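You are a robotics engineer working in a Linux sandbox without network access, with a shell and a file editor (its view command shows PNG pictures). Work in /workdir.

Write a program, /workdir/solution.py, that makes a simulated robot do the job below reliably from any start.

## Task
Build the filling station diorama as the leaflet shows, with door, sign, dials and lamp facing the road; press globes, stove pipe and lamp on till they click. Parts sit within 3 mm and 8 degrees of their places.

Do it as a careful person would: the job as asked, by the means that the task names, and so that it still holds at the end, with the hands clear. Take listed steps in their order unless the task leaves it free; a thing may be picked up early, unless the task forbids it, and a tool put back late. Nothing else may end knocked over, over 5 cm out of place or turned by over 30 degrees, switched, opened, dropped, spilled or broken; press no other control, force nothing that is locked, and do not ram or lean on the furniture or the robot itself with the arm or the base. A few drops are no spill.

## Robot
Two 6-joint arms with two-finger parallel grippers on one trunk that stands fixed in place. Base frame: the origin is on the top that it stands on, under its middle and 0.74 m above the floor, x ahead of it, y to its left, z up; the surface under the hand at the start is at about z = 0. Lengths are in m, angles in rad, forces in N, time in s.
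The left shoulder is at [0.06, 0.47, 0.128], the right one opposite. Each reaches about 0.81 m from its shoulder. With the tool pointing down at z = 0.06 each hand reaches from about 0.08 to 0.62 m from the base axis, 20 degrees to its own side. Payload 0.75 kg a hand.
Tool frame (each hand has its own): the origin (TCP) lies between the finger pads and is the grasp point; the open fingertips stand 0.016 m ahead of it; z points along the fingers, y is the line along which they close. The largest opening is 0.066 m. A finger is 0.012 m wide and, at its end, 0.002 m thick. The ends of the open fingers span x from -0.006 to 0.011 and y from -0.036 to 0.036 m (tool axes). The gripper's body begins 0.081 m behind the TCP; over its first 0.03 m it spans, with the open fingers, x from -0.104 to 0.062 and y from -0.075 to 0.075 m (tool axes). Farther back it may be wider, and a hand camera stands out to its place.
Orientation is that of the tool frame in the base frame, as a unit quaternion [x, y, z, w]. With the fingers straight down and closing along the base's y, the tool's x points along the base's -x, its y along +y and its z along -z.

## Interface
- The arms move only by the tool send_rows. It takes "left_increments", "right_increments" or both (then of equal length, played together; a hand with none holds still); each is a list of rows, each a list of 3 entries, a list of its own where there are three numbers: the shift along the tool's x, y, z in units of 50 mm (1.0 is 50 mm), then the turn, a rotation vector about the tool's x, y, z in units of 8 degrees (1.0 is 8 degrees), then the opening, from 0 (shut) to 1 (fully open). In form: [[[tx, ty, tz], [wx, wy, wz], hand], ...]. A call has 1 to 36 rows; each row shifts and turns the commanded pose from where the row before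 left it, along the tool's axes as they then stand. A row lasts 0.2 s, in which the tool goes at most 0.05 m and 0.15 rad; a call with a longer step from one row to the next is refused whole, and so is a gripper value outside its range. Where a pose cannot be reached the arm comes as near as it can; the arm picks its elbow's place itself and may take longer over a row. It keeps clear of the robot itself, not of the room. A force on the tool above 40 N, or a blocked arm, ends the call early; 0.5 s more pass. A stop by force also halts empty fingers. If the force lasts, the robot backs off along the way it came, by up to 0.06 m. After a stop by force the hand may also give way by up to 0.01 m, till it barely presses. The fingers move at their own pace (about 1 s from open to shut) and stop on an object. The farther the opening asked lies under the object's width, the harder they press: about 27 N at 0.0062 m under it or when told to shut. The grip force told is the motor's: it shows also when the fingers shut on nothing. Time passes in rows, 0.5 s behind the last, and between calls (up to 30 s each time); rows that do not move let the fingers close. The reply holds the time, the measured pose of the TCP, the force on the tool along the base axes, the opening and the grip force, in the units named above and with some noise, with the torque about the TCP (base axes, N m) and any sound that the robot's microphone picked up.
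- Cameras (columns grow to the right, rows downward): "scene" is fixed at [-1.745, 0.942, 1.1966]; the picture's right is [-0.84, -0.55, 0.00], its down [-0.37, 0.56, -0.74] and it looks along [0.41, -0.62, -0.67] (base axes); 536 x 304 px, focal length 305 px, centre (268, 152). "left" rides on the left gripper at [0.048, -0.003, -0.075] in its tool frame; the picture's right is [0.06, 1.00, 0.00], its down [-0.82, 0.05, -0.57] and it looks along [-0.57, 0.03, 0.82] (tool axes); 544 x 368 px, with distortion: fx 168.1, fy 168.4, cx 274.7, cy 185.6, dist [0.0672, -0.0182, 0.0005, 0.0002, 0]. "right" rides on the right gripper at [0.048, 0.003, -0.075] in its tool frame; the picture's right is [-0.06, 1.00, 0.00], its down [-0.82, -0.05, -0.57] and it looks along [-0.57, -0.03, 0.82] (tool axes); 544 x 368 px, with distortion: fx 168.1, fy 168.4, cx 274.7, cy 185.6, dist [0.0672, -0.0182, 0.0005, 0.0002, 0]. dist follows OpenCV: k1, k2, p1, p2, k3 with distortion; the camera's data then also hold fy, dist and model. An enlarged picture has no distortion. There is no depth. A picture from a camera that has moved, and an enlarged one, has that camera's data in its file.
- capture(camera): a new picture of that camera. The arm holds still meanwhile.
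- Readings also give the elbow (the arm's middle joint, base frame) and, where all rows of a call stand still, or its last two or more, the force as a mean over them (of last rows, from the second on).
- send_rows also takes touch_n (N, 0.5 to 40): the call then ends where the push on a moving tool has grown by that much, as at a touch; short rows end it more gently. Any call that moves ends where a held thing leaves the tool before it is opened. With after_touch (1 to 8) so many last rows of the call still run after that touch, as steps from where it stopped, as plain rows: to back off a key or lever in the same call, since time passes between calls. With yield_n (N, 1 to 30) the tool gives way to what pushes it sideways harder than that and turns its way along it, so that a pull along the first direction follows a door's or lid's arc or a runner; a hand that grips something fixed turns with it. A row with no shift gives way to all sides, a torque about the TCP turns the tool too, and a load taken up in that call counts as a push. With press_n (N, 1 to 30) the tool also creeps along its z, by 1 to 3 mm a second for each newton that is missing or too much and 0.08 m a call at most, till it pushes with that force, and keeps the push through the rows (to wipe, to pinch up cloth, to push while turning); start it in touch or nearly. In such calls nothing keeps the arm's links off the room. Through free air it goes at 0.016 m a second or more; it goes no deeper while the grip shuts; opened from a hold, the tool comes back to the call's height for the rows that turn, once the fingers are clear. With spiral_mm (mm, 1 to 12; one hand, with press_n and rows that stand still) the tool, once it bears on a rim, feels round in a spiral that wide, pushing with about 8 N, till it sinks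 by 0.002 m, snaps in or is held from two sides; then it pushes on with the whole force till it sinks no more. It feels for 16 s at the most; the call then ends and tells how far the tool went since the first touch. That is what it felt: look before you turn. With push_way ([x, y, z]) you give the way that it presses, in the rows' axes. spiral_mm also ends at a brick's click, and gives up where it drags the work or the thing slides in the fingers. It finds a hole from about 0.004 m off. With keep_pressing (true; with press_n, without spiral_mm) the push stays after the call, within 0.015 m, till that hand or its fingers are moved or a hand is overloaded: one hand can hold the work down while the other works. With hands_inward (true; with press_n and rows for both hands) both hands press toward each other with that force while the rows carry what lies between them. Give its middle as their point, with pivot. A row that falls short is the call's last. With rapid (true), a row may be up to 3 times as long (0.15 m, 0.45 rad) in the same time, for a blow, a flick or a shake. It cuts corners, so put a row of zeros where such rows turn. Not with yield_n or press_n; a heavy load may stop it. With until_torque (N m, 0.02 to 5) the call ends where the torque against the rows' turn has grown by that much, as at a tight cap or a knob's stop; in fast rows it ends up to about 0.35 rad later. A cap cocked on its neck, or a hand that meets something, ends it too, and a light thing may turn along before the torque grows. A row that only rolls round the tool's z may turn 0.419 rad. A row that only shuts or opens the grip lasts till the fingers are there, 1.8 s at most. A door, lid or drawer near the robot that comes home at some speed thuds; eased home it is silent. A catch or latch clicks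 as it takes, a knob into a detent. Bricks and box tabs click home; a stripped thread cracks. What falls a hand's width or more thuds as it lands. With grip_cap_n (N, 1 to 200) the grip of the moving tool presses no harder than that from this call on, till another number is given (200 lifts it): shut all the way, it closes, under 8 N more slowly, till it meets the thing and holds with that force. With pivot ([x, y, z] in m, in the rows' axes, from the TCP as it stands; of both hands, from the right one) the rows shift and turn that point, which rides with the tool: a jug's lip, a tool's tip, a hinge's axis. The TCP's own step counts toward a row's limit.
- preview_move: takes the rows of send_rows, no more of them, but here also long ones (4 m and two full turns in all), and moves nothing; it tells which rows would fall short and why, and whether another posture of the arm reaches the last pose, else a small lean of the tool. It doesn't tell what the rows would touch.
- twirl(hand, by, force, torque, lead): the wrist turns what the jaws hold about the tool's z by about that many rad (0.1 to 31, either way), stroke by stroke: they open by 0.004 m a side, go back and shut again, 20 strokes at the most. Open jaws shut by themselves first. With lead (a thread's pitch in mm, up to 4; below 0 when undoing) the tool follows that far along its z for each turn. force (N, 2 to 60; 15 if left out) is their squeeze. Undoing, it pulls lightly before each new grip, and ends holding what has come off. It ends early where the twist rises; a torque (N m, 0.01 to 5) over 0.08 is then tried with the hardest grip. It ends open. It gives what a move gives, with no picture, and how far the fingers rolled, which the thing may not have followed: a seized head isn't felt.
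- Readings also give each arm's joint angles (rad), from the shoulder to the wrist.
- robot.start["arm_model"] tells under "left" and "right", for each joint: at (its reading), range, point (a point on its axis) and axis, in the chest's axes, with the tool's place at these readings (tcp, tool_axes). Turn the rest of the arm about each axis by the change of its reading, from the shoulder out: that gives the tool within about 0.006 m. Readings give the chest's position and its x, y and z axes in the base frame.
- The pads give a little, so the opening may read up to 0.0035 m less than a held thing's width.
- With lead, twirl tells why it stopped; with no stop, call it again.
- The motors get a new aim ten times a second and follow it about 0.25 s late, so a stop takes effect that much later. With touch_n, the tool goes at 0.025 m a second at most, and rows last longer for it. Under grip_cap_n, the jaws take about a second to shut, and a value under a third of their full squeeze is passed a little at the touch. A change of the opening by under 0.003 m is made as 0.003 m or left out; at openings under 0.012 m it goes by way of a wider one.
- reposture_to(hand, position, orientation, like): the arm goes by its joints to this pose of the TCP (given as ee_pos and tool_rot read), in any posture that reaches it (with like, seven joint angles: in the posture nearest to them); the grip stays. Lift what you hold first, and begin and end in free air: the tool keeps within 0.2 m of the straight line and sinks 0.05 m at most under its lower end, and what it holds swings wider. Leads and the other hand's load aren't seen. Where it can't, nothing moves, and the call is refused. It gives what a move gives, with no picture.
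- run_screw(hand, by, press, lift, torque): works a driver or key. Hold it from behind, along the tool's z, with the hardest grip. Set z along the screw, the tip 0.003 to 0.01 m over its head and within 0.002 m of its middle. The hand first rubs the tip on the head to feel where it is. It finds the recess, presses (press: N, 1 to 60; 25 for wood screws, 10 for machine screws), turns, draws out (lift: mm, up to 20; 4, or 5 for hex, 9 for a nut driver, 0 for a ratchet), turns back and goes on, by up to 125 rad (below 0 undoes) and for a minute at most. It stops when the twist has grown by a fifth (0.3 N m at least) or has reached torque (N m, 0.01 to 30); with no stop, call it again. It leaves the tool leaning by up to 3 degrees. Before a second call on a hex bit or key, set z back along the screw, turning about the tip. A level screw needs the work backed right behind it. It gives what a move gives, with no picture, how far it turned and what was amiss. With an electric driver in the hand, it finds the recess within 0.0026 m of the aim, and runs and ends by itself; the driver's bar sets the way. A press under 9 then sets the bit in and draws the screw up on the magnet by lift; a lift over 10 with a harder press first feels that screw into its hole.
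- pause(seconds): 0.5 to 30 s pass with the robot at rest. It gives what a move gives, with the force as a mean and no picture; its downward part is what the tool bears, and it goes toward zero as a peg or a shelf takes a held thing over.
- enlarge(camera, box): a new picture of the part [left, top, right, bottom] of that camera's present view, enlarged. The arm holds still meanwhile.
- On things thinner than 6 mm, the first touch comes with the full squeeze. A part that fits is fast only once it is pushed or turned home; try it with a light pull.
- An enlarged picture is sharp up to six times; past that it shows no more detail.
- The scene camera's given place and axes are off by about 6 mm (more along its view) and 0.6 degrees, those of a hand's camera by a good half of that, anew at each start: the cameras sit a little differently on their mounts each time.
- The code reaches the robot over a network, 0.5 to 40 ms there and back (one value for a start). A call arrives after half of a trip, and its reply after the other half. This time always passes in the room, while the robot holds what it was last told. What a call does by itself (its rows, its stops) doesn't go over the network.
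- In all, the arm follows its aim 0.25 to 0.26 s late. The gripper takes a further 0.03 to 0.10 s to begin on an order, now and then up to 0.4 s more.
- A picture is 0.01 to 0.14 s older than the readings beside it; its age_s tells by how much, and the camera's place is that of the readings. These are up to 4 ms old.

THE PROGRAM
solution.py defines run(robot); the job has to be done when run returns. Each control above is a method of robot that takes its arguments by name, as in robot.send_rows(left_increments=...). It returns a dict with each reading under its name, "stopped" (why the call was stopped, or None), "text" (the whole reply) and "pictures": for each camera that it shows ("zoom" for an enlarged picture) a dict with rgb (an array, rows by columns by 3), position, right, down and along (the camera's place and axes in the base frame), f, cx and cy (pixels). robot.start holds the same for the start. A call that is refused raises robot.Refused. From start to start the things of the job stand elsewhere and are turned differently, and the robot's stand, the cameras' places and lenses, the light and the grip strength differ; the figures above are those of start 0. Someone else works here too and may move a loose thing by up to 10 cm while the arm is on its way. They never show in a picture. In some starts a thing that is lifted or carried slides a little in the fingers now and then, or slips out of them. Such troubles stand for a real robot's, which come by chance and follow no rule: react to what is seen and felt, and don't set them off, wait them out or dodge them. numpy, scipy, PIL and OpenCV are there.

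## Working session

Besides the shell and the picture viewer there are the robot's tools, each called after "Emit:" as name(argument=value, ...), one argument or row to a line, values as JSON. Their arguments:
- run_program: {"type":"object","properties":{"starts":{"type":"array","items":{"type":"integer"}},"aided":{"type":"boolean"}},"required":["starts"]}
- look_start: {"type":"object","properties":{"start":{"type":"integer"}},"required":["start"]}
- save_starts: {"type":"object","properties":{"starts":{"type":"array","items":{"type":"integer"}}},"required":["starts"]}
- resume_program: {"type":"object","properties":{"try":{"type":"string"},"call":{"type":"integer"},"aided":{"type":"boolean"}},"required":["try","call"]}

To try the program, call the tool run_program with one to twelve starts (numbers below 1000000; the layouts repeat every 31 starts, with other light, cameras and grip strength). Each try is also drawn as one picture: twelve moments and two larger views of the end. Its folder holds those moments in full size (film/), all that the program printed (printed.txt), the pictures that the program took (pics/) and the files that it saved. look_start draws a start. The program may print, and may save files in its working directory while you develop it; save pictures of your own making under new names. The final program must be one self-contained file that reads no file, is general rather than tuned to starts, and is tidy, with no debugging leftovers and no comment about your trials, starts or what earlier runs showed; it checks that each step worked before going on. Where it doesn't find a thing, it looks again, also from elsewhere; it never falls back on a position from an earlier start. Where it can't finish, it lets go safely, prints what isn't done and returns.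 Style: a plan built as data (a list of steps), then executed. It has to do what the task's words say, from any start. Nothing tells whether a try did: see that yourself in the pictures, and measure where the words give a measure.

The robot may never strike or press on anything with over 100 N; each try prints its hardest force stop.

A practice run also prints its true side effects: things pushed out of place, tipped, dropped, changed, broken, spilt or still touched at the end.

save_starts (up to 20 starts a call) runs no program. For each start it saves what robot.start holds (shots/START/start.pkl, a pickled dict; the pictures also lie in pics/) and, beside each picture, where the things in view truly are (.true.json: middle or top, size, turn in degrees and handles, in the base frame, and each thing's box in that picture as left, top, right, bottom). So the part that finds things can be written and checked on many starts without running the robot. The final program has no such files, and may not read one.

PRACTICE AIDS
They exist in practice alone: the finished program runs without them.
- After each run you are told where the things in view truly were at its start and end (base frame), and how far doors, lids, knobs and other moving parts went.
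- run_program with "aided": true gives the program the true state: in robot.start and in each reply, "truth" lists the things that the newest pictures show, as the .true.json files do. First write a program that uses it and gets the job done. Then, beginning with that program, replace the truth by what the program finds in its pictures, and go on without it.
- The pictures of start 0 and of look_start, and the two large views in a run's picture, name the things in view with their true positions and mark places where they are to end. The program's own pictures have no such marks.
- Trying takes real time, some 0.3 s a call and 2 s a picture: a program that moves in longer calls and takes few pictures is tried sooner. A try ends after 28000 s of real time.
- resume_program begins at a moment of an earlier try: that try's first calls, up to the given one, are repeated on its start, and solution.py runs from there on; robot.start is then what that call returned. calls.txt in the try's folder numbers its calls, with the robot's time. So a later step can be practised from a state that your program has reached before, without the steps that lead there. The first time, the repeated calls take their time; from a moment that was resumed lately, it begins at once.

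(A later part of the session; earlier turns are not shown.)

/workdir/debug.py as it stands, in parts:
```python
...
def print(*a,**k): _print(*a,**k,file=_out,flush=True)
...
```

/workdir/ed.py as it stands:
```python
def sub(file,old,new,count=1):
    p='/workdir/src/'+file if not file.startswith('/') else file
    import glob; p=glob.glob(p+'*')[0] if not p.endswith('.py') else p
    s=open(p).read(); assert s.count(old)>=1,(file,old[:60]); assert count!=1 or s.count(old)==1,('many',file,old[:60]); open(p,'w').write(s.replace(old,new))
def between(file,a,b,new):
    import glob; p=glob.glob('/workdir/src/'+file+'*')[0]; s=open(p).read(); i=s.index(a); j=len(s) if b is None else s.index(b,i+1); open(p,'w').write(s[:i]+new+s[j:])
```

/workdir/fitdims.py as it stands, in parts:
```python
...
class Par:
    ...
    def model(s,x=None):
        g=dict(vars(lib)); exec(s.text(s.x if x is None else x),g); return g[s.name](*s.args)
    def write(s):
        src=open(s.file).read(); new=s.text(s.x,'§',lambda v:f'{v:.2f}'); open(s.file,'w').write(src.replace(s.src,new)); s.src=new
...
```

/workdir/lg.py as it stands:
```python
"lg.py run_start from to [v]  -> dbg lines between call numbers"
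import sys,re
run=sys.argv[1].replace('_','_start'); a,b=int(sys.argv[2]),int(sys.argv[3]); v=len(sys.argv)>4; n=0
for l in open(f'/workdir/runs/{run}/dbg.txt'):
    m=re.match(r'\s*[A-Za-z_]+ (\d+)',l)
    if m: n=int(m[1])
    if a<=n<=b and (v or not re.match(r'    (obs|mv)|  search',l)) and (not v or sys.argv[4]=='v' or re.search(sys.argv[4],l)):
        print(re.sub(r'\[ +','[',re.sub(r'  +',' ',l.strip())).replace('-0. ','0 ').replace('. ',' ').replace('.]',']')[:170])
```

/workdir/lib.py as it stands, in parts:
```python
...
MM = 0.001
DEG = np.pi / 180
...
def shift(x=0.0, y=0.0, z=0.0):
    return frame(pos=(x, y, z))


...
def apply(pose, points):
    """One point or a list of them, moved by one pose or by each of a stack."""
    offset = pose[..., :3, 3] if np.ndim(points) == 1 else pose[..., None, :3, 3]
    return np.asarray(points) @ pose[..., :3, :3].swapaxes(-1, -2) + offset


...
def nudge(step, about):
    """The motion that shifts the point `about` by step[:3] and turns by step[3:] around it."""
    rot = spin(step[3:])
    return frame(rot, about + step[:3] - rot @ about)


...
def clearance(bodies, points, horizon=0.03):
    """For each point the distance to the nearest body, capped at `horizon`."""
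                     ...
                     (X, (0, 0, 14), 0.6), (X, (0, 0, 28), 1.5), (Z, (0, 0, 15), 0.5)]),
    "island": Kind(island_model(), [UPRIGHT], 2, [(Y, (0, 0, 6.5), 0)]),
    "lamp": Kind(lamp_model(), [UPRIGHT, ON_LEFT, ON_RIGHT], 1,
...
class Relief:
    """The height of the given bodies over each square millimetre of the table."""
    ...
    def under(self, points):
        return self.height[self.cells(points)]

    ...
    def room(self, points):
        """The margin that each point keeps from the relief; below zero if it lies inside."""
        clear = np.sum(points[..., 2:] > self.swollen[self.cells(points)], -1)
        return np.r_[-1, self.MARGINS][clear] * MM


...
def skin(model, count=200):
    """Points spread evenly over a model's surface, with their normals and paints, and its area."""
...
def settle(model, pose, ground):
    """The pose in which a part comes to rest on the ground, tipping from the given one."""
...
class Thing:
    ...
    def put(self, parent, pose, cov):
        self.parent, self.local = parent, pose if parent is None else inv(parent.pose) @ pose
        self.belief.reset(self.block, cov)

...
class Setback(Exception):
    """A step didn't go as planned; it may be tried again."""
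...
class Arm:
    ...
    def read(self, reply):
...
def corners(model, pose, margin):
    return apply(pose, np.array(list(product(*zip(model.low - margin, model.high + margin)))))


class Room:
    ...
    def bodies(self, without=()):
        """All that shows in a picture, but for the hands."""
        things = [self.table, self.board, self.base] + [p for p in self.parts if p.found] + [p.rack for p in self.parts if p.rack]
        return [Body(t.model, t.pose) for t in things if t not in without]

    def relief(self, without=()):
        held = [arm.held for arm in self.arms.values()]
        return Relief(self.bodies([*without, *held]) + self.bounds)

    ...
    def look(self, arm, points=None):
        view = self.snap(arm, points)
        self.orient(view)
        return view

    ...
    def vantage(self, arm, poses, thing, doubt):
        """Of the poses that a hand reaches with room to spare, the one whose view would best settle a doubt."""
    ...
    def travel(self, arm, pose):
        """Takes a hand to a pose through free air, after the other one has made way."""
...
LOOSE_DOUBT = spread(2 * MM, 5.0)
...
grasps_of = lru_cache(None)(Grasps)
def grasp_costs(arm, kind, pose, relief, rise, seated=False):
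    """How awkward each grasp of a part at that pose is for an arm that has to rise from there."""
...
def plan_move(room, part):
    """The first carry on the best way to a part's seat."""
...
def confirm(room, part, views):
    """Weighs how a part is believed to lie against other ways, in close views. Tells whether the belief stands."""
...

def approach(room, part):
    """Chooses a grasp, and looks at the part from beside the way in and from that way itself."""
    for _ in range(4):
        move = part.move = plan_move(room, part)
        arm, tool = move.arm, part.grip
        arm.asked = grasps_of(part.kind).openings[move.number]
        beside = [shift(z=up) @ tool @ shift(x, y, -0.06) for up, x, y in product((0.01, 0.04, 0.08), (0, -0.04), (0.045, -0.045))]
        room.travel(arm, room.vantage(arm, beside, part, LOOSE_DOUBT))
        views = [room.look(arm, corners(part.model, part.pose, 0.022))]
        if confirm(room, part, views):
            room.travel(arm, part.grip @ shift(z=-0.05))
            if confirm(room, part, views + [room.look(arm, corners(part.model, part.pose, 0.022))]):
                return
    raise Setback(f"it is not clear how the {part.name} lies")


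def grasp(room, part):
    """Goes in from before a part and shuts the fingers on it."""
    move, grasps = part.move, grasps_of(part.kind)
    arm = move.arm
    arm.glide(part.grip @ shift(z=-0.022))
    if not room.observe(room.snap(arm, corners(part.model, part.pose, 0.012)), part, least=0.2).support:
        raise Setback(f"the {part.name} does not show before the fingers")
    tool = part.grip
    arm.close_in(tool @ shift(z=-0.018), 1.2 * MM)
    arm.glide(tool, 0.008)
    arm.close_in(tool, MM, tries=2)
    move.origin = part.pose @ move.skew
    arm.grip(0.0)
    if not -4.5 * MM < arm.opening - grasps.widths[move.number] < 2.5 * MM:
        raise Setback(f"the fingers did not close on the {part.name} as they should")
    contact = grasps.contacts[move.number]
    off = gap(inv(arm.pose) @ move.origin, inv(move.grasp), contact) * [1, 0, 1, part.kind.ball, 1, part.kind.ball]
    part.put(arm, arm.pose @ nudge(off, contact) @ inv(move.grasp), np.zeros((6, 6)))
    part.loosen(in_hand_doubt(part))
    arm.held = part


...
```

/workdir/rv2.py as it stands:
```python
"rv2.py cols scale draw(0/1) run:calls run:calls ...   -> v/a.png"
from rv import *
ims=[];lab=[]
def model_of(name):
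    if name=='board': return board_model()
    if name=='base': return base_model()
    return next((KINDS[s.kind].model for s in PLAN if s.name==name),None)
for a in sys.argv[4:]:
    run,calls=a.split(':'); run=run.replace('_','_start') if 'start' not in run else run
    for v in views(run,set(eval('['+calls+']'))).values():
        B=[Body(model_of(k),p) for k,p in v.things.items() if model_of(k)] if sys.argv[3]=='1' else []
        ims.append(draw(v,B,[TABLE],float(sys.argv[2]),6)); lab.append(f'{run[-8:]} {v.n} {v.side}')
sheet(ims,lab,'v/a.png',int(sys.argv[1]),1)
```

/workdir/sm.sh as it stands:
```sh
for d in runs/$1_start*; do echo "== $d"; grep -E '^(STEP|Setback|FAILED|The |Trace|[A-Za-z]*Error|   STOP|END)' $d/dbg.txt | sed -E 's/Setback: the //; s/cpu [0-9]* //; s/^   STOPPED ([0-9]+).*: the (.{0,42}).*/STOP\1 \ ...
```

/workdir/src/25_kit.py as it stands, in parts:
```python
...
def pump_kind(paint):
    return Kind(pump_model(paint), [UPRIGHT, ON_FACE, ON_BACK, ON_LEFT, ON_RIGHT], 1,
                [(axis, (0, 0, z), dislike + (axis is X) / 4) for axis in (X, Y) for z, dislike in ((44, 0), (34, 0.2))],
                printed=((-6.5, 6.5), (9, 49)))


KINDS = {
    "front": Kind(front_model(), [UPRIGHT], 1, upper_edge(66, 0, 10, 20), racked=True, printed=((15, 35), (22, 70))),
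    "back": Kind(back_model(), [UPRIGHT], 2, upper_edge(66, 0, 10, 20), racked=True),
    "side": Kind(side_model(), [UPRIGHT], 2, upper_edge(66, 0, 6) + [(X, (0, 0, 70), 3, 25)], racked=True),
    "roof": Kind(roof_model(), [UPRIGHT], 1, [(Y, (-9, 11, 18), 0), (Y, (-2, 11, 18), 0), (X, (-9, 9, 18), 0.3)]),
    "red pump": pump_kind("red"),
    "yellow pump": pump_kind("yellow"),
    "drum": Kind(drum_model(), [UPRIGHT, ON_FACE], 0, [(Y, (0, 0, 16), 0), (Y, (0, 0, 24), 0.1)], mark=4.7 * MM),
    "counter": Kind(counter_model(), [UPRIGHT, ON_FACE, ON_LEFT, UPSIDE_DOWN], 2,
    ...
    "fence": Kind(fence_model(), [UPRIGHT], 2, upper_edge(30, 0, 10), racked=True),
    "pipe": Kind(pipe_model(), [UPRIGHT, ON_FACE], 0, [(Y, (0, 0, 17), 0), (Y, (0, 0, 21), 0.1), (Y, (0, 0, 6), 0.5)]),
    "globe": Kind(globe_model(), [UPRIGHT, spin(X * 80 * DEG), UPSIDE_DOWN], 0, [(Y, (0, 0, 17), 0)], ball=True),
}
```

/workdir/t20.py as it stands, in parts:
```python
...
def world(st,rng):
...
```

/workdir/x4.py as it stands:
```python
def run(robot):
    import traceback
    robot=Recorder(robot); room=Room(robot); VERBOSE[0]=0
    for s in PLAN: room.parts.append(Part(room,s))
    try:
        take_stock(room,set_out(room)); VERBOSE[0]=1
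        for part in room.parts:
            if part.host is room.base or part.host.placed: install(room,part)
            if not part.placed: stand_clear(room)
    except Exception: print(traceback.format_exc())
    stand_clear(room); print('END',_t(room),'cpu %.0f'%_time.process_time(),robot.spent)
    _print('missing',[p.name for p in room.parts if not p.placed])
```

Emit:
run_program(
  starts=[29,6,10,23,17,26,7,20],
)

```text
start 29: the program ran to its end; ended at 1123 s after 730 calls; force stops 0; side effects: none; picture: runs/019_start29/film.png
truly, at the start (base frame, m): shop counter middle [0.438, 0.314, 0.024], turned -73.0 degrees; brick back wall middle [0.477, 0.311, 0.047], turned -90.0 degrees; brick side wall middle [0.405, 0.336, 0.047], turned -90.0 degrees; brick side wall middle [0.333, 0.336, 0.047], turned -90.0 degrees; shop front middle [0.345, 0.216, 0.047], turned 0.0 degrees; flat roof middle [0.457, -0.259, 0.02], turned -88.0 degrees; garage sign middle [0.477, 0.201, 0.024], turned -90.0 degrees; pump island middle [0.36, -0.254, 0.019], turned 86.0 degrees; red petrol pump middle [0.288, -0.275, 0.04], turned 168.0 degrees; yellow petrol pump middle [0.158, -0.231, 0.009], turned -82.0 degrees; oil drum middle [0.269, -0.396, 0.025], turned -102.0 degrees; picket fence middle [0.247, 0.196, 0.029], turned -90.0 degrees; stove pipe middle [0.469, -0.48, 0.008], turned 109.0 degrees; pump globe middle [0.251, -0.023, 0.018], turned -3.0 degrees; pump globe middle [0.239, -0.142, 0.018], turned -42.0 degrees; street lamp middle [0.485, -0.35, 0.017], turned 111.0 degrees
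truly, at the end (base frame, m): brick side wall middle [0.416, 0.106, 0.063], turned -180.0 degrees; brick side wall middle [0.416, 0.006, 0.063], turned 179.0 degrees; shop front middle [0.385, 0.056, 0.063], turned -90.0 degrees; flat roof middle [0.416, 0.056, 0.112], turned -90.0 degrees; garage sign middle [0.385, 0.055, 0.125], turned -90.0 degrees; pump island middle [0.329, -0.063, 0.035], turned -90.0 degrees; red petrol pump middle [0.33, -0.04, 0.067], turned -90.0 degrees; yellow petrol pump middle [0.33, -0.086, 0.067], turned -90.0 degrees; oil drum middle [0.421, -0.041, 0.041], turned 115.0 degrees; picket fence middle [0.451, -0.088, 0.045], turned -90.0 degrees; stove pipe middle [0.436, 0.016, 0.129], turned -103.0 degrees; pump globe middle [0.33, -0.04, 0.104], turned 97.0 degrees; pump globe middle [0.33, -0.086, 0.104], turned 99.0 degrees; street lamp middle [0.387, -0.127, 0.078], turned -89.0 degrees
missing []

start 6: the program ran to its end; ended at 1187 s after 738 calls; force stops 0; side effects: none; picture: runs/019_start6/film.png
truly, at the start (base frame, m): shop counter middle [0.45, 0.315, 0.024], turned 90.0 degrees; brick back wall middle [0.477, 0.311, 0.047], turned -90.0 degrees; brick side wall middle [0.405, 0.336, 0.047], turned -90.0 degrees; brick side wall middle [0.333, 0.336, 0.047], turned -90.0 degrees; shop front middle [0.345, 0.216, 0.047], turned 0.0 degrees; flat roof middle [0.457, -0.259, 0.02], turned -88.0 degrees; garage sign middle [0.477, 0.201, 0.024], turned -90.0 degrees; pump island middle [0.322, -0.284, 0.019], turned -169.0 degrees; red petrol pump middle [0.217, -0.143, 0.04], turned 27.0 degrees; yellow petrol pump middle [0.17, -0.267, 0.011], turned 153.0 degrees; oil drum middle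 [0.432, -0.359, 0.025], turned -77.0 degrees; picket fence middle [0.247, 0.196, 0.029], turned -90.0 degrees; stove pipe middle [0.55, -0.316, 0.008], turned 49.0 degrees; pump globe middle [0.304, 0.187, 0.018], turned -72.0 degrees; street lamp middle [0.323, -0.413, 0.009], turned -96.0 degrees; diorama base middle [0.375, -0.009, 0.059], turned -90.0 degrees
truly, at the end (base frame, m): brick side wall middle [0.416, 0.107, 0.063], turned -180.0 degrees; brick side wall middle [0.416, 0.006, 0.063], turned -180.0 degrees; shop front middle [0.385, 0.056, 0.063], turned -90.0 degrees; flat roof middle [0.416, 0.056, 0.112], turned -90.0 degrees; garage sign middle [0.385, 0.056, 0.125], turned -90.0 degrees; pump island middle [0.329, -0.064, 0.035], turned -90.0 degrees; red petrol pump middle [0.33, -0.041, 0.067], turned -90.0 degrees; yellow petrol pump middle [0.33, -0.087, 0.067], turned -90.0 degrees; oil drum middle [0.421, -0.041, 0.041], turned 116.0 degrees; picket fence middle [0.451, -0.089, 0.045], turned -90.0 degrees; stove pipe middle [0.436, 0.016, 0.129], turned -154.0 degrees; pump globe middle [0.33, -0.087, 0.104], turned -141.0 degrees; pump globe middle [0.33, -0.041, 0.104], turned 91.0 degrees; street lamp middle [0.387, -0.126, 0.078], turned -93.0 degrees
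missing []

start 10: the program ran to its end; ended at 1113 s after 712 calls; force stops 0; side effects: none; picture: runs/019_start10/film.png
truly, at the start (base frame, m): shop counter middle [0.201, 0.233, 0.021], turned -43.0 degrees; brick back wall middle [0.477, 0.261, 0.047], turned -90.0 degrees; brick side wall middle [0.405, 0.286, 0.047], turned -90.0 degrees; brick side wall middle [0.333, 0.286, 0.047], turned -90.0 degrees; shop front middle [0.345, 0.166, 0.047], turned 0.0 degrees; flat roof middle [0.457, -0.309, 0.02], turned -88.0 degrees; garage sign middle [0.477, 0.151, 0.024], turned -90.0 degrees; pump island middle [0.247, -0.272, 0.019], turned -91.0 degrees; red petrol pump middle [0.231, -0.19, 0.04], turned -36.0 degrees; yellow petrol pump middle [0.296, -0.262, 0.04], turned 154.0 degrees; oil drum middle [0.282, -0.475, 0.011], turned 0.0 degrees; picket fence middle [0.247, 0.146, 0.029], turned -90.0 degrees; stove pipe middle [0.25, -0.399, 0.017], turned -88.0 degrees; pump globe middle [0.28, 0.21, 0.018], turned 95.0 degrees; pump globe middle [0.38, -0.306, 0.018], turned 1.0 degrees; street lamp middle [0.327, -0.403, 0.017], turned -99.0 degrees
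truly, at the end (base frame, m): shop counter middle [0.42, 0.006, 0.04], turned 90.0 degrees; brick back wall middle [0.447, 0.006, 0.063], turned 90.0 degrees; brick side wall middle [0.417, 0.056, 0.063], turned 180.0 degrees; brick side wall middle [0.416, -0.044, 0.063], turned 0.0 degrees; shop front middle [0.385, 0.006, 0.063], turned -90.0 degrees; flat roof middle [0.416, 0.006, 0.112], turned -90.0 degrees; garage sign middle [0.386, 0.006, 0.125], turned -90.0 degrees; pump island middle [0.329, -0.114, 0.035], turned -90.0 degrees; red petrol pump middle [0.329, -0.091, 0.067], turned -90.0 degrees; yellow petrol pump middle [0.33, -0.137, 0.067], turned -90.0 degrees; oil drum middle [0.421, -0.091, 0.041], turned -154.0 degrees; picket fence middle [0.451, -0.139, 0.045], turned -90.0 degrees; stove pipe middle [0.437, -0.034, 0.129], turned -144.0 degrees; pump globe middle [0.329, -0.091, 0.104], turned 57.0 degrees; pump globe middle [0.33, -0.137, 0.104], turned -121.0 degrees; street lamp middle [0.386, -0.177, 0.078], turned -90.0 degrees
missing []

start 23: the program ran to its end; ended at 1016 s after 642 calls; force stops 0; side effects: none; picture: runs/019_start23/film.png
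truly, at the start (base frame, m): shop counter middle [0.216, 0.279, 0.024], turned -116.0 degrees; brick back wall middle [0.477, 0.211, 0.047], turned -90.0 degrees; brick side wall middle [0.405, 0.236, 0.047], turned -90.0 degrees; brick side wall middle [0.333, 0.236, 0.047], turned -90.0 degrees; shop front middle [0.345, 0.116, 0.047], turned 0.0 degrees; flat roof middle [0.457, -0.359, 0.02], turned -88.0 degrees; garage sign middle [0.477, 0.101, 0.024], turned -90.0 degrees; pump island middle [0.342, -0.32, 0.019], turned 132.0 degrees; red petrol pump middle [0.267, -0.324, 0.04], turned -8.0 degrees; yellow petrol pump middle [0.171, -0.162, 0.011], turned -34.0 degrees; oil drum middle [0.251, -0.497, 0.025], turned 162.0 degrees; picket fence middle [0.247, 0.096, 0.029], turned -90.0 degrees; stove pipe middle [0.289, -0.47, 0.017], turned -173.0 degrees; pump globe middle [0.197, -0.302, 0.013], turned 83.0 degrees; pump globe middle [0.225, -0.352, 0.018], turned 162.0 degrees; street lamp middle [0.367, -0.414, 0.017], turned -28.0 degrees
truly, at the end (base frame, m): brick side wall middle [0.416, -0.094, 0.063], turned 0.0 degrees; shop front middle [0.385, -0.044, 0.063], turned -90.0 degrees; flat roof middle [0.416, -0.043, 0.112], turned -90.0 degrees; garage sign middle [0.384, -0.043, 0.125], turned -90.0 degrees; pump island middle [0.329, -0.163, 0.035], turned 90.0 degrees; red petrol pump middle [0.33, -0.141, 0.067], turned -90.0 degrees; yellow petrol pump middle [0.33, -0.186, 0.067], turned -90.0 degrees; oil drum middle [0.421, -0.141, 0.041], turned 44.0 degrees; picket fence middle [0.451, -0.188, 0.045], turned -90.0 degrees; stove pipe middle [0.436, -0.083, 0.129], turned -179.0 degrees; pump globe middle [0.33, -0.186,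 0.104], turned 162.0 degrees; pump globe middle [0.33, -0.141, 0.104], turned 43.0 degrees; street lamp middle [0.387, -0.227, 0.078], turned -89.0 degrees; diorama base middle [0.375, -0.109, 0.059], turned -90.0 degrees; blue project board middle [0.365, -0.109, 0.01], turned -90.0 degrees
missing []

start 17: the program ran to its end; ended at 1431 s after 764 calls; force stops 0; side effects: none; picture: runs/019_start17/film.png
truly, at the start (base frame, m): shop counter middle [0.248, 0.279, 0.024], turned -108.0 degrees; brick back wall middle [0.477, 0.311, 0.047], turned -90.0 degrees; brick side wall middle [0.405, 0.336, 0.047], turned -90.0 degrees; brick side wall middle [0.333, 0.336, 0.047], turned -90.0 degrees; shop front middle [0.345, 0.216, 0.047], turned 0.0 degrees; flat roof middle [0.473, -0.238, 0.02], turned -87.0 degrees; garage sign middle [0.477, 0.201, 0.024], turned -90.0 degrees; pump island middle [0.36, -0.254, 0.019], turned 86.0 degrees; red petrol pump middle [0.222, -0.204, 0.04], turned 117.0 degrees; yellow petrol pump middle [0.307, -0.242, 0.04], turned -128.0 degrees; oil drum middle [0.344, -0.354, 0.025], turned 160.0 degrees; picket fence middle [0.247, 0.196, 0.029], turned -90.0 degrees; stove pipe middle [0.218, -0.409, 0.008], turned -96.0 degrees; pump globe middle [0.433, 0.212, 0.018], turned -105.0 degrees; pump globe middle [0.343, 0.16, 0.018], turned 121.0 degrees; diorama base middle [0.375, -0.009, 0.059], turned -90.0 degrees
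truly, at the end (base frame, m): shop counter middle [0.419, 0.056, 0.04], turned 90.0 degrees; brick side wall middle [0.416, 0.106, 0.063], turned -180.0 degrees; brick side wall middle [0.416, 0.006, 0.063], turned -180.0 degrees; shop front middle [0.385, 0.056, 0.063], turned -90.0 degrees; flat roof middle [0.417, 0.056, 0.112], turned -90.0 degrees; garage sign middle [0.386, 0.055, 0.125], turned -90.0 degrees; pump island middle [0.329, -0.064, 0.035], turned 90.0 degrees; red petrol pump middle [0.329, -0.041, 0.067], turned -90.0 degrees; yellow petrol pump middle [0.329, -0.086, 0.067], turned -90.0 degrees; oil drum middle [0.421, -0.041, 0.041], turned 43.0 degrees; picket fence middle [0.452, -0.089, 0.045], turned -90.0 degrees; pump globe middle [0.329, -0.041, 0.104], turned 87.0 degrees; pump globe middle [0.329, -0.086, 0.104], turned 101.0 degrees; street lamp middle [0.387, -0.127, 0.078], turned -90.0 degrees
missing ['stove pipe']

start 26: the program ran to its end; ended at 1057 s after 681 calls; force stops 0; side effects: none; picture: runs/019_start26/film.png
truly, at the start (base frame, m): shop counter middle [0.232, 0.395, 0.021], turned -72.0 degrees; brick back wall middle [0.427, 0.311, 0.047], turned -90.0 degrees; brick side wall middle [0.355, 0.336, 0.047], turned -90.0 degrees; brick side wall middle [0.283, 0.336, 0.047], turned -90.0 degrees; shop front middle [0.295, 0.216, 0.047], turned 0.0 degrees; flat roof middle [0.158, -0.274, 0.019], turned -178.0 degrees; garage sign middle [0.427, 0.201, 0.024], turned -90.0 degrees; pump island middle [0.395, -0.271, 0.019], turned -49.0 degrees; red petrol pump middle [0.262, -0.258, 0.04], turned 163.0 degrees; yellow petrol pump middle [0.208, -0.164, 0.04], turned -60.0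 degrees; oil drum middle [0.447, -0.449, 0.012], turned -4.0 degrees; stove pipe middle [0.324, -0.426, 0.008], turned 101.0 degrees; street lamp middle [0.376, -0.36, 0.017], turned -126.0 degrees; diorama base middle [0.325, -0.009, 0.059], turned -90.0 degrees; blue project board middle [0.315, -0.009, 0.01], turned -90.0 degrees; diorama leaflet middle [0.584, 0.015, 0.133], turned -89.0 degrees
truly, at the end (base frame, m): brick side wall middle [0.366, 0.006, 0.063], turned -180.0 degrees; brick side wall middle [0.366, 0.106, 0.063], turned 0.0 degrees; shop front middle [0.336, 0.056, 0.063], turned -90.0 degrees; flat roof middle [0.366, 0.055, 0.112], turned -90.0 degrees; garage sign middle [0.335, 0.055, 0.125], turned -90.0 degrees; pump island middle [0.279, -0.064, 0.035], turned -90.0 degrees; red petrol pump middle [0.279, -0.041, 0.067], turned -90.0 degrees; yellow petrol pump middle [0.279, -0.087, 0.067], turned -90.0 degrees; oil drum middle [0.371, -0.041, 0.041], turned -105.0 degrees; picket fence middle [0.401, -0.089, 0.045], turned -90.0 degrees; stove pipe middle [0.386, 0.015, 0.129], turned -54.0 degrees; pump globe middle [0.279, -0.041, 0.104], turned 117.0 degrees; pump globe middle [0.279, -0.087, 0.104], turned 117.0 degrees; street lamp middle [0.337, -0.127, 0.078], turned -90.0 degrees
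missing []

start 7: the program ran to its end; ended at 1088 s after 669 calls; force stops 0; side effects: none; picture: runs/019_start7/film.png
truly, at the start (base frame, m): shop counter middle [0.184, 0.345, 0.01], turned 129.0 degrees; brick back wall middle [0.477, 0.311, 0.047], turned -90.0 degrees; brick side wall middle [0.405, 0.336, 0.047], turned -90.0 degrees; brick side wall middle [0.333, 0.336, 0.047], turned -90.0 degrees; shop front middle [0.345, 0.216, 0.047], turned 0.0 degrees; flat roof middle [0.457, -0.259, 0.02], turned -88.0 degrees; garage sign middle [0.477, 0.201, 0.024], turned -90.0 degrees; pump island middle [0.357, -0.282, 0.019], turned -86.0 degrees; red petrol pump middle [0.301, -0.187, 0.04], turned -138.0 degrees; yellow petrol pump middle [0.235, -0.289, 0.04], turned 10.0 degrees; oil drum middle [0.284, -0.333, 0.025], turned -117.0 degrees; picket fence middle [0.247, 0.196, 0.029], turned -90.0 degrees; stove pipe middle [0.492, -0.357, 0.017], turned -78.0 degrees; pump globe middle [0.241, -0.087, 0.018], turned 35.0 degrees; pump globe middle [0.179, 0.229, 0.009], turned 171.0 degrees; street lamp middle [0.345, -0.386, 0.017], turned -89.0 degrees
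truly, at the end (base frame, m): brick side wall middle [0.416, 0.107, 0.063], turned -180.0 degrees; brick side wall middle [0.416, 0.006, 0.063], turned 180.0 degrees; shop front middle [0.386, 0.056, 0.063], turned -90.0 degrees; flat roof middle [0.416, 0.057, 0.112], turned -90.0 degrees; garage sign middle [0.385, 0.057, 0.125], turned -90.0 degrees; pump island middle [0.329, -0.064, 0.035], turned 90.0 degrees; red petrol pump middle [0.329, -0.04, 0.067], turned -90.0 degrees; yellow petrol pump middle [0.329, -0.087, 0.067], turned -90.0 degrees; oil drum middle [0.422, -0.041, 0.041], turned 78.0 degrees; picket fence middle [0.451, -0.089, 0.045], turned -90.0 degrees; stove pipe middle [0.436, 0.017, 0.129], turned 174.0 degrees; pump globe middle [0.329, -0.04, 0.104], turned 115.0 degrees; pump globe middle [0.329, -0.087, 0.104], turned 107.0 degrees; street lamp middle [0.387, -0.127, 0.078], turned -90.0 degrees
missing []

start 20: the program ran to its end; ended at 1043 s after 680 calls; force stops 0; side effects: none; picture: runs/019_start20/film.png
truly, at the start (base frame, m): shop counter middle [0.366, 0.267, 0.024], turned -85.0 degrees; brick back wall middle [0.477, 0.261, 0.047], turned -90.0 degrees; brick side wall middle [0.405, 0.286, 0.047], turned -90.0 degrees; brick side wall middle [0.333, 0.286, 0.047], turned -90.0 degrees; shop front middle [0.345, 0.166, 0.047], turned 0.0 degrees; flat roof middle [0.457, -0.309, 0.02], turned -88.0 degrees; garage sign middle [0.477, 0.151, 0.024], turned -90.0 degrees; pump island middle [0.36, -0.304, 0.019], turned 86.0 degrees; red petrol pump middle [0.256, -0.242, 0.04], turned 130.0 degrees; yellow petrol pump middle [0.259, -0.155, 0.04], turned -177.0 degrees; oil drum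 middle [0.228, -0.368, 0.025], turned 139.0 degrees; picket fence middle [0.247, 0.146, 0.029], turned -90.0 degrees; stove pipe middle [0.334, -0.39, 0.017], turned 37.0 degrees; pump globe middle [0.195, -0.206, 0.009], turned 33.0 degrees; pump globe middle [0.197, 0.071, 0.009], turned 137.0 degrees; street lamp middle [0.425, -0.458, 0.014], turned 8.0 degrees
truly, at the end (base frame, m): brick side wall middle [0.416, -0.043, 0.063], turned 180.0 degrees; shop front middle [0.385, 0.006, 0.063], turned -90.0 degrees; flat roof middle [0.416, 0.007, 0.112], turned -90.0 degrees; garage sign middle [0.385, 0.007, 0.125], turned -90.0 degrees; pump island middle [0.329, -0.114, 0.035], turned 90.0 degrees; red petrol pump middle [0.329, -0.091, 0.067], turned -90.0 degrees; yellow petrol pump middle [0.329, -0.137, 0.067], turned -90.0 degrees; oil drum middle [0.421, -0.091, 0.041], turned -27.0 degrees; picket fence middle [0.451, -0.139, 0.045], turned -90.0 degrees; stove pipe middle [0.436, -0.033, 0.129], turned -179.0 degrees; pump globe middle [0.329, -0.137, 0.104], turned -6.0 degrees; pump globe middle [0.329, -0.091, 0.104], turned 81.0 degrees; street lamp middle [0.387, -0.177, 0.078], turned -90.0 degrees; diorama base middle [0.375, -0.059, 0.059], turned -90.0 degrees; blue project board middle [0.365, -0.059, 0.01], turned -90.0 degrees
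missing []
```

```bash
cd /workdir; bash sm.sh 019 | sed 's/|END.*//' | grep -v '^$' | grep -vE "^ [0-9]+ yellow pump's globe$"
```

```text
== runs/019_start10
 389 oil drum|oil drum is not where it was thought to be.
== runs/019_start17
 250 stove pipe|stove pipe cannot be gripped and carried as it seems to lie.|stove pipe cannot be gripped and carried as it seems to lie.|stove pipe cannot be gripped and carried as it seems to lie.|stove pipe cannot be gripped and carried as it seems to lie.|stove pipe cannot be gripped and carried as it seems to lie.|stove pipe cannot be gripped and carried as it seems to lie.|stove pipe cannot be gripped and carried as it seems to lie.|FAILED stove pipe
 499 lamp|Setback: it is not clear how the lamp lies.|Setback: it is not clear how the lamp lies.|Setback: it is not clear how the lamp lies.|right arm cannot reach there.|lamp has slid too far in the fingers.
== runs/019_start20
 418 pump island|pump island is not where it was thought to be.
== runs/019_start23
== runs/019_start26
== runs/019_start29
== runs/019_start6
== runs/019_start7
 535 lamp|Setback: it is not clear how the lamp lies.
```

```bash
cd /workdir && grep -E 'stove pipe' runs/019_start17/dbg.txt | grep -E 'search|seek' | head -4 | sed -E 's/  +/ /g' | cut -c1-170; timeout 200 python st.py 019_17:250:pipe; python lg.py 019_17 499 680 | grep -E '^(plan|confirm|Setb|watch|regain)' | cut -c1-150 | head -48
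```

```text
 search 37 stove pipe [ 227. -406. 8.] up0.0 e0.65 c0.61 | [ 227. -406. 8.] up0.0 e0.65 c0.61
 seek 37 t40 stove pipe 0.96 [ 227. -406. 8.]
 search 259 stove pipe [ 227. -406. 8.] up0.0 e0.79 c0.59
 seek 259 t426 stove pipe 1.09 [ 227. -406. 8.]
019_17:250:pipe [ 227. -406.    8.] axis [-0.99  0.11  0.04] board [371.  -5.  10.]
  left attitude 1818 reach 0 max -0.25 room 0 both 0 final 0
  right attitude 1818 reach 764 max 0.54 room 0 both 0 final 0
  left attitude 6528 reach 2297 max 0.66 room 2643 both 833 final 752
  right attitude 6528 reach 1678 max 0.59 room 2643 both 686 final 637
regain 499 t848 yellow pump sup 0.53 sh 0.80 n 90 moved [-0.1 -0.1 0.2 -0.4 0.7 1.5]
plan 499 t848 lamp right 12.9 tilt 23 az 82 cam up > tilt 72 az 106 cam lo final [0 0 30] w13 d12
confirm 503 t864 lamp 0.57/0.56/0.82 0.58/0.67/0.83 moved [17.8 1.4 4.2 -24.8 162.2 11.5]
plan 503 t864 lamp right 39.6 tilt 8 az 37 cam up > tilt 6 az -67 cam up station [0 0 30] w13 d12
confirm 505 t885 lamp 0.42/0.47/0.67 0.55/0.59/0.88 moved [-20.7 -2.2 4.9 25 -165.7 -12.2]
plan 505 t885 lamp right 12.7 tilt 23 az 110 cam up > tilt 72 az 91 cam lo final [0 0 30] w13 d12
confirm 507 t888 lamp 0.61/0.56/0.82 0.61/0.73/0.83 moved [20.8 2.1 2.7 -25.2 169.9 12.7]
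plan 507 t888 lamp right 39.1 tilt 5 az 64 cam up > tilt 6 az -67 cam up station [0 0 30] w13 d12
confirm 509 t907 lamp 0.43/0.46/0.68 0.54/0.59/0.88 moved [-20.5 -2.4 3 24.9 -170.1 -13.4]
Setback: it is not clear how the lamp lies.
plan 511 t910 lamp right 12.4 tilt 29 az 107 cam up > tilt 66 az 91 cam lo final [0 0 30] w13 d12
confirm 513 t913 lamp 0.63/0.57/0.84 0.66/0.68/0.87 moved [20.2 2.2 4.9 -24 164.4 11.5]
plan 513 t913 lamp right 40.8 tilt 9 az 28 cam lo > tilt 6 az -97 cam lo station [0 0 30] w13 d12
confirm 516 t942 lamp 0.36/0.48/0.53 0.53/0.62/0.84 moved [-18.9 -3 5.4 24.2 -163 -10.7]
plan 516 t942 lamp right 26.5 tilt 6 az -156 cam lo > tilt 8 az 109 cam lo station [0 0 30] w13 d12
confirm 519 t969 lamp 0.54/0.63/0.87 0.54/0.63/0.87 moved [1.2 0.4 0.5 -0.9 2 0.1]
confirm 521 t970 lamp 0.53/0.64/0.86 0.55/0.57/0.91 0.54/0.63/0.87 0.55/0.57/0.91 moved [-0.4 -0.2 -0.4 -1 2.2 0.5]
regain 528 t977 lamp sup 0.54 sh 0.86 n 107 moved [0 0 -0.1 0.1 -1.3 0.1]
regain 532 t986 lamp sup 0.56 sh 0.88 n 107 moved [0.1 0.1 0 0.2 0.3 -0.1]
plan 540 t995 lamp right 10.2 tilt 22 az -125 cam up > tilt 72 az 76 cam lo final [0 0 30] w13 d12
confirm 542 t998 lamp 0.63/0.58/0.84 0.69/0.72/0.86 moved [-16.1 8.8 -12.3 73.1 126.1 -8.6]
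plan 542 t998 lamp right 25.0 tilt 27 az -116 cam up > tilt 66 az 105 cam lo station [0 0 30] w13 d12
confirm 544 t1018 lamp 0.54/0.49/0.65 0.71/0.66/0.85 moved [14.2 -9.4 -11.4 -72.5 -126.5 7.2]
plan 544 t1018 lamp right 12.1 tilt 20 az -125 cam up > tilt 72 az 76 cam lo final [0 0 30] w13 d12
confirm 546 t1019 lamp 0.63/0.58/0.85 0.66/0.71/0.83 moved [-14.7 8.4 -11.4 72.6 126.7 -6.7]
plan 546 t1019 lamp right 25.0 tilt 27 az -116 cam up > tilt 66 az 105 cam lo station [0 0 30] w13 d12
confirm 548 t1039 lamp 0.48/0.45/0.60 0.67/0.63/0.83 moved [17.2 -9.7 -8.3 -77.2 -137 4.9]
Setback: it is not clear how the lamp lies.
plan 550 t1042 lamp right 9.9 tilt 25 az -132 cam up > tilt 66 az 91 cam lo final [0 0 30] w13 d12
confirm 552 t1044 lamp 0.56/0.54/0.87 0.58/0.65/0.89 moved [-17.1 9.5 -8.4 77.5 137.8 -5.1]
plan 552 t1044 lamp right 24.8 tilt 33 az -118 cam up > tilt 60 az 135 cam lo station [0 0 30] w13 d12
confirm 554 t1065 lamp 0.59/0.65/0.88 0.59/0.65/0.88 moved [0 0.2 -0.1 -0.5 -0.3 0.1]
confirm 556 t1066 lamp 0.59/0.65/0.89 0.42/0.37/0.52 0.58/0.53/0.87 0.59/0.65/0.74 moved [14.3 -10 -10.8 -73.2 -126.3 8.3]
plan 556 t1066 lamp right 12.2 tilt 21 az -126 cam up > tilt 72 az 76 cam lo final [0 0 30] w13 d12
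confirm 558 t1068 lamp 0.64/0.59/0.85 0.70/0.69/0.87 moved [-15 8.2 -11.7 73.6 126 -7.9]
plan 558 t1068 lamp right 27.5 tilt 27 az -117 cam up > tilt 66 az 105 cam lo station [0 0 30] w13 d12
confirm 560 t1088 lamp 0.50/0.45/0.62 0.72/0.67/0.86 moved [14.6 -9.5 -10.9 -73.5 -127.6 7 ]
Setback: it is not clear how the lamp lies.
plan 562 t1090 lamp right 10.1 tilt 20 az -122 cam up > tilt 72 az 76 cam lo final [0 0 30] w13 d12
confirm 564 t1092 lamp 0.54/0.55/0.84 0.57/0.65/0.89 moved [-14.3 8.7 -11.2 73.7 128.4 -6.9]
plan 564 t1092 lamp right 25.2 tilt 45 az -119 cam lo > tilt 48 az 135 cam up station [0 0 30] w13 d12
confirm 567 t1120 lamp 0.28/0.14/0.50 0.55/0.46/0.87 moved [15.1 -9.4 -10.3 -74.8 -128.5 7.4]
plan 567 t1120 lamp right 9.5 tilt 21 az -121 cam up > tilt 72 az 76 cam lo final [0 0 30] w13 d12
confirm 570 t1130 lamp 0.54/0.56/0.82 0.53/0.68/0.81 moved [-0.1 -0.4 0 0.1 1.3 0.3]
confirm 572 t1132 lamp 0.54/0.56/0.82 0.63/0.66/0.78 0.54/0.56/0.82 0.63/0.65/0.78 moved [0.2 0.2 0 0 -0.8 -0.3]
regain 582 t1141 lamp sup 0.75 sh 0.90 n 72 moved [-0.3 0 -0.1 0.2 -0.3 0.5]
regain 586 t1150 lamp sup 0.43 sh 0.83 n 71 moved [0.1 0.6 0.1 -1.4 0.1 1.8]
watch 586 t1150 True offset [-1.2 -1 33.6 0 -1.4 1.9] sd [0.4 1.13 0.31 0.8 0.35 2.76]
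```

```bash
cd /workdir && timeout 200 python rv2.py 3 0.8 1 019_17:258,503,505,542,544,572
```

```text
(no output)
```

View /workdir/v/a.png

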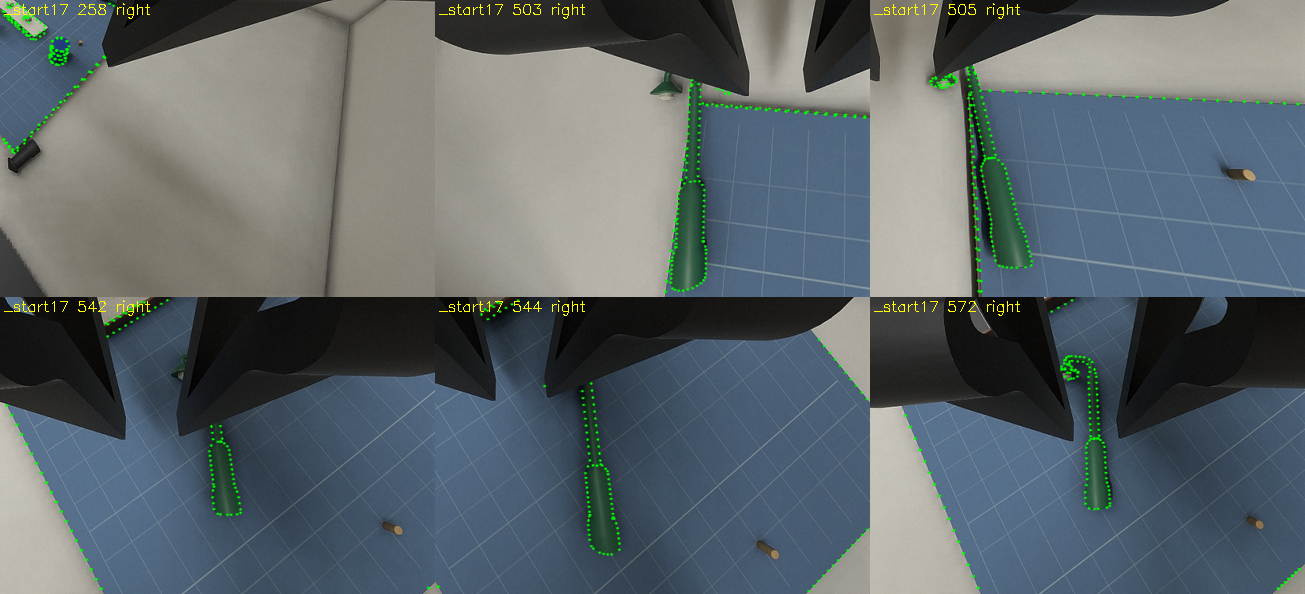

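```bash
cd /workdir && python - <<'E'
from ed import *
sub('25','''[(Y, (0, 0, 16), 0), (Y, (0, 0, 24), 0.1)], mark''','''[(Y, (0, 0, 16), 0), (Y, (0, 0, 24), 0.1), (Z, (0, 0, 16), 2)], mark''')
sub('25','''[(Y, (0, 0, 17), 0), (Y, (0, 0, 21), 0.1), (Y, (0, 0, 6), 0.5)]),''','''
                 [(Y, (0, 0, 17), 0), (Y, (0, 0, 21), 0.1), (Y, (0, 0, 6), 0.5), (Z, (0, 0, 18.6), 4)]),''')
sub('25','''[(Y, (0, 0, 17), 0)], ball=True),''','''[(Y, (0, 0, 17), 0), (Z, (0, 0, 13.4), 4)], ball=True),''')
sub('25','''for z, dislike in ((44, 0), (34, 0.2))],''','''for z, dislike in ((44, 0), (34, 0.2))]
                + [hold for s in (-1, 1) for hold in ((Y, (5 * s, 0, 34), 4), (X, (0, 4 * s, 38), 4))],''')
s=open('src/25_kit.py').read().replace('0, \n','0,\n'); open('src/25_kit.py','w').write(s)
between('70','def approach(room, part):','def grasp(room, part):','''def approach(room, part):
    """Chooses a grasp, and looks at the part from beside the way in and from that way itself."""
    views = []

    def stands_from(pose):
        room.travel(arm, pose)
        views.append(room.look(arm, corners(part.model, part.pose, 0.022)))
        return confirm(room, part, views)

    for _ in range(4):
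        part.move = plan_move(room, part)
        arm = part.move.arm
        arm.asked = grasps_of(part.kind).openings[part.move.number]
        beside = [shift(z=up) @ part.grip @ shift(x, y, -0.06)
                  for up, x, y in product((0.01, 0.04, 0.08), (0, -0.04, -0.08), (0.045, -0.045))]
        if stands_from(room.vantage(arm, beside, part, LOOSE_DOUBT)) and stands_from(part.grip @ shift(z=-0.05)):
            return
    raise Setback(f"it is not clear how the {part.name} lies")


''')
E
python build.py debug.py x4.py
cat > t52.py <<'E'
"Monte Carlo: parts moved by up to 10 cm; how often no grasp?"
from t20 import *
import collections
rng=np.random.default_rng(int(sys.argv[1])); N=collections.Counter(); F=collections.Counter(); t0=time.time()
for k in ('pipe','drum','globe','red pump'): g=grasps_of(KINDS[k]); print(k,len(g.widths),collections.Counter((g.widths*1e3).round()))
while time.time()-t0<float(sys.argv[2]):
    st=int(rng.integers(31)); room=world(st,rng); G=Relief([room.board,room.base])
    for p in room.parts:
        if p.found and not p.kind.racked:
            old=p.pose; known=room.bodies([p])+room.bounds; rel=room.relief([p])
            for rep in range(3):
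                pose=settle(p.model,shift(*rng.uniform(-.07,.07,2))@old,G); P=apply(pose,skin(p.model)[0])
                if clearance(known[3:],P).min()<3*MM or G.under(P).max()>.012 or np.ptp(G.under(P))>MM and p.name!='lamp': continue
                N[p.step.kind]+=1; ok=False
                for a in (0,6,-6,12,-12):
                    sk=nudge(np.r_[0,0,0,a*DEG*pose[2,:3]],p.centre)
                    if min(grasp_costs(arm,p.kind,pose@sk,rel,.025).min() for arm in room.arms.values())<np.inf: ok=True; break
                if not ok:
                    F[p.step.kind]+=1; near=sorted((clearance([b],P,.1).min(),i) for i,b in enumerate(known) if i>1)[:2]
                    print(st,p.name,(apply(pose,p.centre)*1e3).round(),'up %.1f'%pose[2,2],'near',[(round(d*1e3),known[i].model.high[2].round(3).item()) for d,i in near],flush=True)
        p.put(p.host,p.seat,np.zeros((6,6))); p.placed=p.found=True
print({k:(F[k],N[k]) for k in N})
E
(timeout 400 python -u t52.py 1 200 > /tmp/a.txt 2>&1 & timeout 400 python -u t52.py 2 200 > /tmp/b.txt 2>&1; wait); cut -c1-200 /tmp/a.txt; tail -n +5 /tmp/b.txt | cut -c1-200
```

```text
2610 lines
pipe 1138 Counter({np.float64(15.0): 360, np.float64(37.0): 360, np.float64(12.0): 268, np.float64(14.0): 90, np.float64(13.0): 60})
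drum 1080 Counter({np.float64(24.0): 720, np.float64(32.0): 360})
globe 720 Counter({np.float64(20.0): 360, np.float64(27.0): 360})
red pump 2880 Counter({np.float64(24.0): 1440, np.float64(17.0): 1440})
17 pump island [ 340. -248.   19.] up 1.0 near [(6, 0.061), (43, 0.099)]
18 red pump's globe [ 138. -368.    9.] up 0.2 near [(5, 0.7), (100, 0.099)]
{'counter': (0, 40), 'roof': (0, 15), 'yellow pump': (0, 50), 'lamp': (0, 69), 'pipe': (0, 52), 'island': (1, 45), 'red pump': (0, 59), 'globe': (1, 92), 'drum': (0, 51)}
19 pump island [ 313. -167.   19.] up 1.0 near [(2, 0.099), (26, 0.027)]
{'counter': (0, 32), 'pipe': (0, 49), 'drum': (0, 58), 'island': (1, 55), 'red pump': (0, 46), 'yellow pump': (0, 50), 'lamp': (0, 74), 'globe': (0, 85), 'roof': (0, 15)}
```

```bash
cd /workdir && python - <<'E'
from ed import *
sub('25','''[(Y, (0, 0, 6.5), 0)]),''','''[(Y, (x, 0, 6.5), abs(x) / 10) for x in (0, 10, -10, 38, -38)]),''')
E
python lg.py 019_17 586 690 | grep -E '^(plan|confirm|Setb|watch|regain|stand|peck|slide|check|press)' | cut -c1-140 | head -30;  python lg.py 019_10 389 440 | grep -E '^(plan|confirm|Setb|seek|weigh)' | cut -c1-140 | head;  python lg.py 019_7 535 560 | grep -E '^(plan|confirm|Setb|seek|weigh)' | cut -c1-140 | head -12
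```

```text
regain 586 t1150 lamp sup 0.43 sh 0.83 n 71 moved [0.1 0.6 0.1 -1.4 0.1 1.8]
watch 586 t1150 True offset [-1.2 -1 33.6 0 -1.4 1.9] sd [0.4 1.13 0.31 0.8 0.35 2.76]
stand_by 588 t1159 left az 170 out 126 up 51
regain 589 t1159 lamp sup 0.49 sh 0.77 n 91 moved [0.2 -0.2 0.5 -2.3 1 6.2]
watch 589 t1159 True offset [0.6 -2.4 32.5 -1.3 -3.6 8.1] sd [0.29 0.33 0.24 0.22 0.26 1.01]
regain 591 t1161 lamp sup 0.62 sh 0.89 n 107 moved [1.1 -2.8 0.2 -0.3 -0.1 18.4]
watch 591 t1161 True offset [0.9 -0.3 14.5 0.1 -0.2 18.6] sd [1 0.36 0.56 0.23 0.44 0.88]
regain 592 t1161 lamp sup 0.47 sh 0.88 n 77 moved [0.8 -0.1 -0.5 0.1 0.5 -0.1]
watch 592 t1161 True offset [0.9 0.2 13.9 -0.3 0 18.6] sd [0.3 0.33 0.23 0.23 0.22 0.88]
peck 597 t1167 False offset [1.4 0.8 12.7 0.1 0.2 0.1] sd
peck 602 t1171 False offset [0.8 1.5 8.9 0.5 0.3 0.4] sd
peck 607 t1176 False offset [-1 0.6 7.9 0 0.5 -0.1] sd
peck 609 t1178 False offset [-1 0.6 7.5 0 0.4 0 ] sd
regain 612 t1180 lamp sup 0.62 sh 0.89 n 88 moved [0.9 -0.2 0.5 -1 0.9 1.2]
watch 612 t1180 True offset [0.3 0.7 15.1 -1.1 -1.2 1.8] sd [0.93 0.41 0.57 0.28 0.53 0.85]
regain 613 t1180 lamp sup 0.51 sh 0.88 n 75 moved [0.4 0 -0.1 0.1 0.3 -0.3]
watch 613 t1180 True offset [0.2 0.6 15.1 -1.3 -1 1.5] sd [0.41 0.36 0.22 0.26 0.3 0.88]
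peck 613 t1180 X offset [0.2 0.6 15.1 -1.3 -1 1.5] sd
Setback: the right arm cannot reach there.
regain 619 t1192 lamp sup 0.49 sh 0.88 n 78 moved [0.2 0.3 0 0.2 -0.1 -0.7]
watch 619 t1192 True offset [1.1 2.5 34.1 -0.2 0.5 -0.7] sd [0.82 0.89 0.29 0.61 0.61 1.6 ]
stand_by 620 t1199 left az 149 out 130 up 102
regain 621 t1199 lamp sup 0.62 sh 0.89 n 94 moved [0 -0.1 0.1 -0.3 0.2 1.1]
watch 621 t1199 True offset [1.9 1.6 32.6 -0.6 0.1 0.4] sd [0.32 0.31 0.26 0.21 0.23 0.77]
Setback: the lamp has slid too far in the fingers.
regain 627 t1221 lamp sup 0.67 sh 0.87 n 77 moved [0 0 0.1 0 -0.2 -0.1]
plan 636 t1231 lamp right 11.9 tilt 39 az -121 cam lo > tilt 54 az 76 cam up final [0 0 30] w13 d12
confirm 639 t1240 lamp 0.56/0.50/0.86 0.55/0.50/0.86 moved [0.5 0.2 0.5 0 0 1.5]
confirm 641 t1242 lamp 0.56/0.50/0.86 0.60/0.46/0.82 0.55/0.50/0.86 0.60/0.46/0.81 moved [-0.2 -0.5 -0.2 0.1 0 -0.2]
regain 648 t1248 lamp sup 0.67 sh 0.88 n 132 moved [0.2 0.2 0.1 -0.1 0.1 -0.3]
weigh sign 1.20 -> 4.81
plan 389 t578 oil drum right 7.5 tilt 49 az -90 cam lo > tilt 42 az 104 cam up final [0 0 24] w24 d9
weigh oil drum -2.00 -> 2.00 REVERSED
confirm 394 t598 oil drum 0.56/0.59/0.87 0.56/0.59/0.87 moved [-3.5 -0.2 -0.8 -178.9 1.2 -0.1]
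plan 394 t598 oil drum right 8.3 tilt 36 az 89 cam lo > tilt 54 az 104 cam up final [0 0 16] w24 d9
weigh oil drum 0.50 -> 2.50
confirm 397 t611 oil drum 0.50/0.62/0.79 0.49/0.63/0.79 moved [0.5 -0.9 0.2 -0.1 -0.1 -0.4]
confirm 399 t613 oil drum 0.50/0.62/0.79 0.01/-0.81/0.09 0.00/0.00/0.00 0.49/0.61/0.80 moved [0 0 0 0 0 0]
Setback: the oil drum is not where it was thought to be.
seek 409 t626 oil drum 0.95 [215 -508 12]
weigh yellow pump 0.93 -> 3.31
plan 535 t821 lamp right 10.0 tilt 21 az 166 cam up > tilt 72 az 76 cam lo final [0 0 30] w13 d12
confirm 538 t834 lamp 0.59/0.56/0.81 0.65/0.62/0.81 moved [2.5 21.1 -1.5 163 -28.1 -13.2]
plan 538 t834 lamp right 22.5 tilt 36 az 166 cam up > tilt 60 az 120 cam lo station [0 0 30] w13 d12
confirm 540 t852 lamp 0.48/0.43/0.62 0.63/0.54/0.81 moved [-4.2 -17.8 -10.4 -160.2 26.7 12 ]
plan 540 t852 lamp right 10.2 tilt 21 az 158 cam up > tilt 72 az 76 cam lo final [0 0 30] w13 d12
confirm 542 t854 lamp 0.59/0.56/0.80 0.63/0.68/0.82 moved [3.7 20.6 1.3 167 -27.6 -8.5]
plan 542 t854 lamp right 39.7 tilt 10 az 99 cam up > tilt 6 az -67 cam up station [0 0 30] w13 d12
confirm 544 t873 lamp 0.45/0.31/0.60 0.62/0.62/0.85 moved [-3.4 -19.4 -7.4 -168.9 28.4 8.7]
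Setback: it is not clear how the lamp lies.
plan 546 t876 lamp right 11.7 tilt 27 az 165 cam up > tilt 66 az 76 cam lo final [0 0 30] w13 d12
confirm 548 t878 lamp 0.58/0.57/0.85 0.60/0.66/0.87 moved [3.5 20.8 -0.3 165.8 -28.2 -8.9]
```

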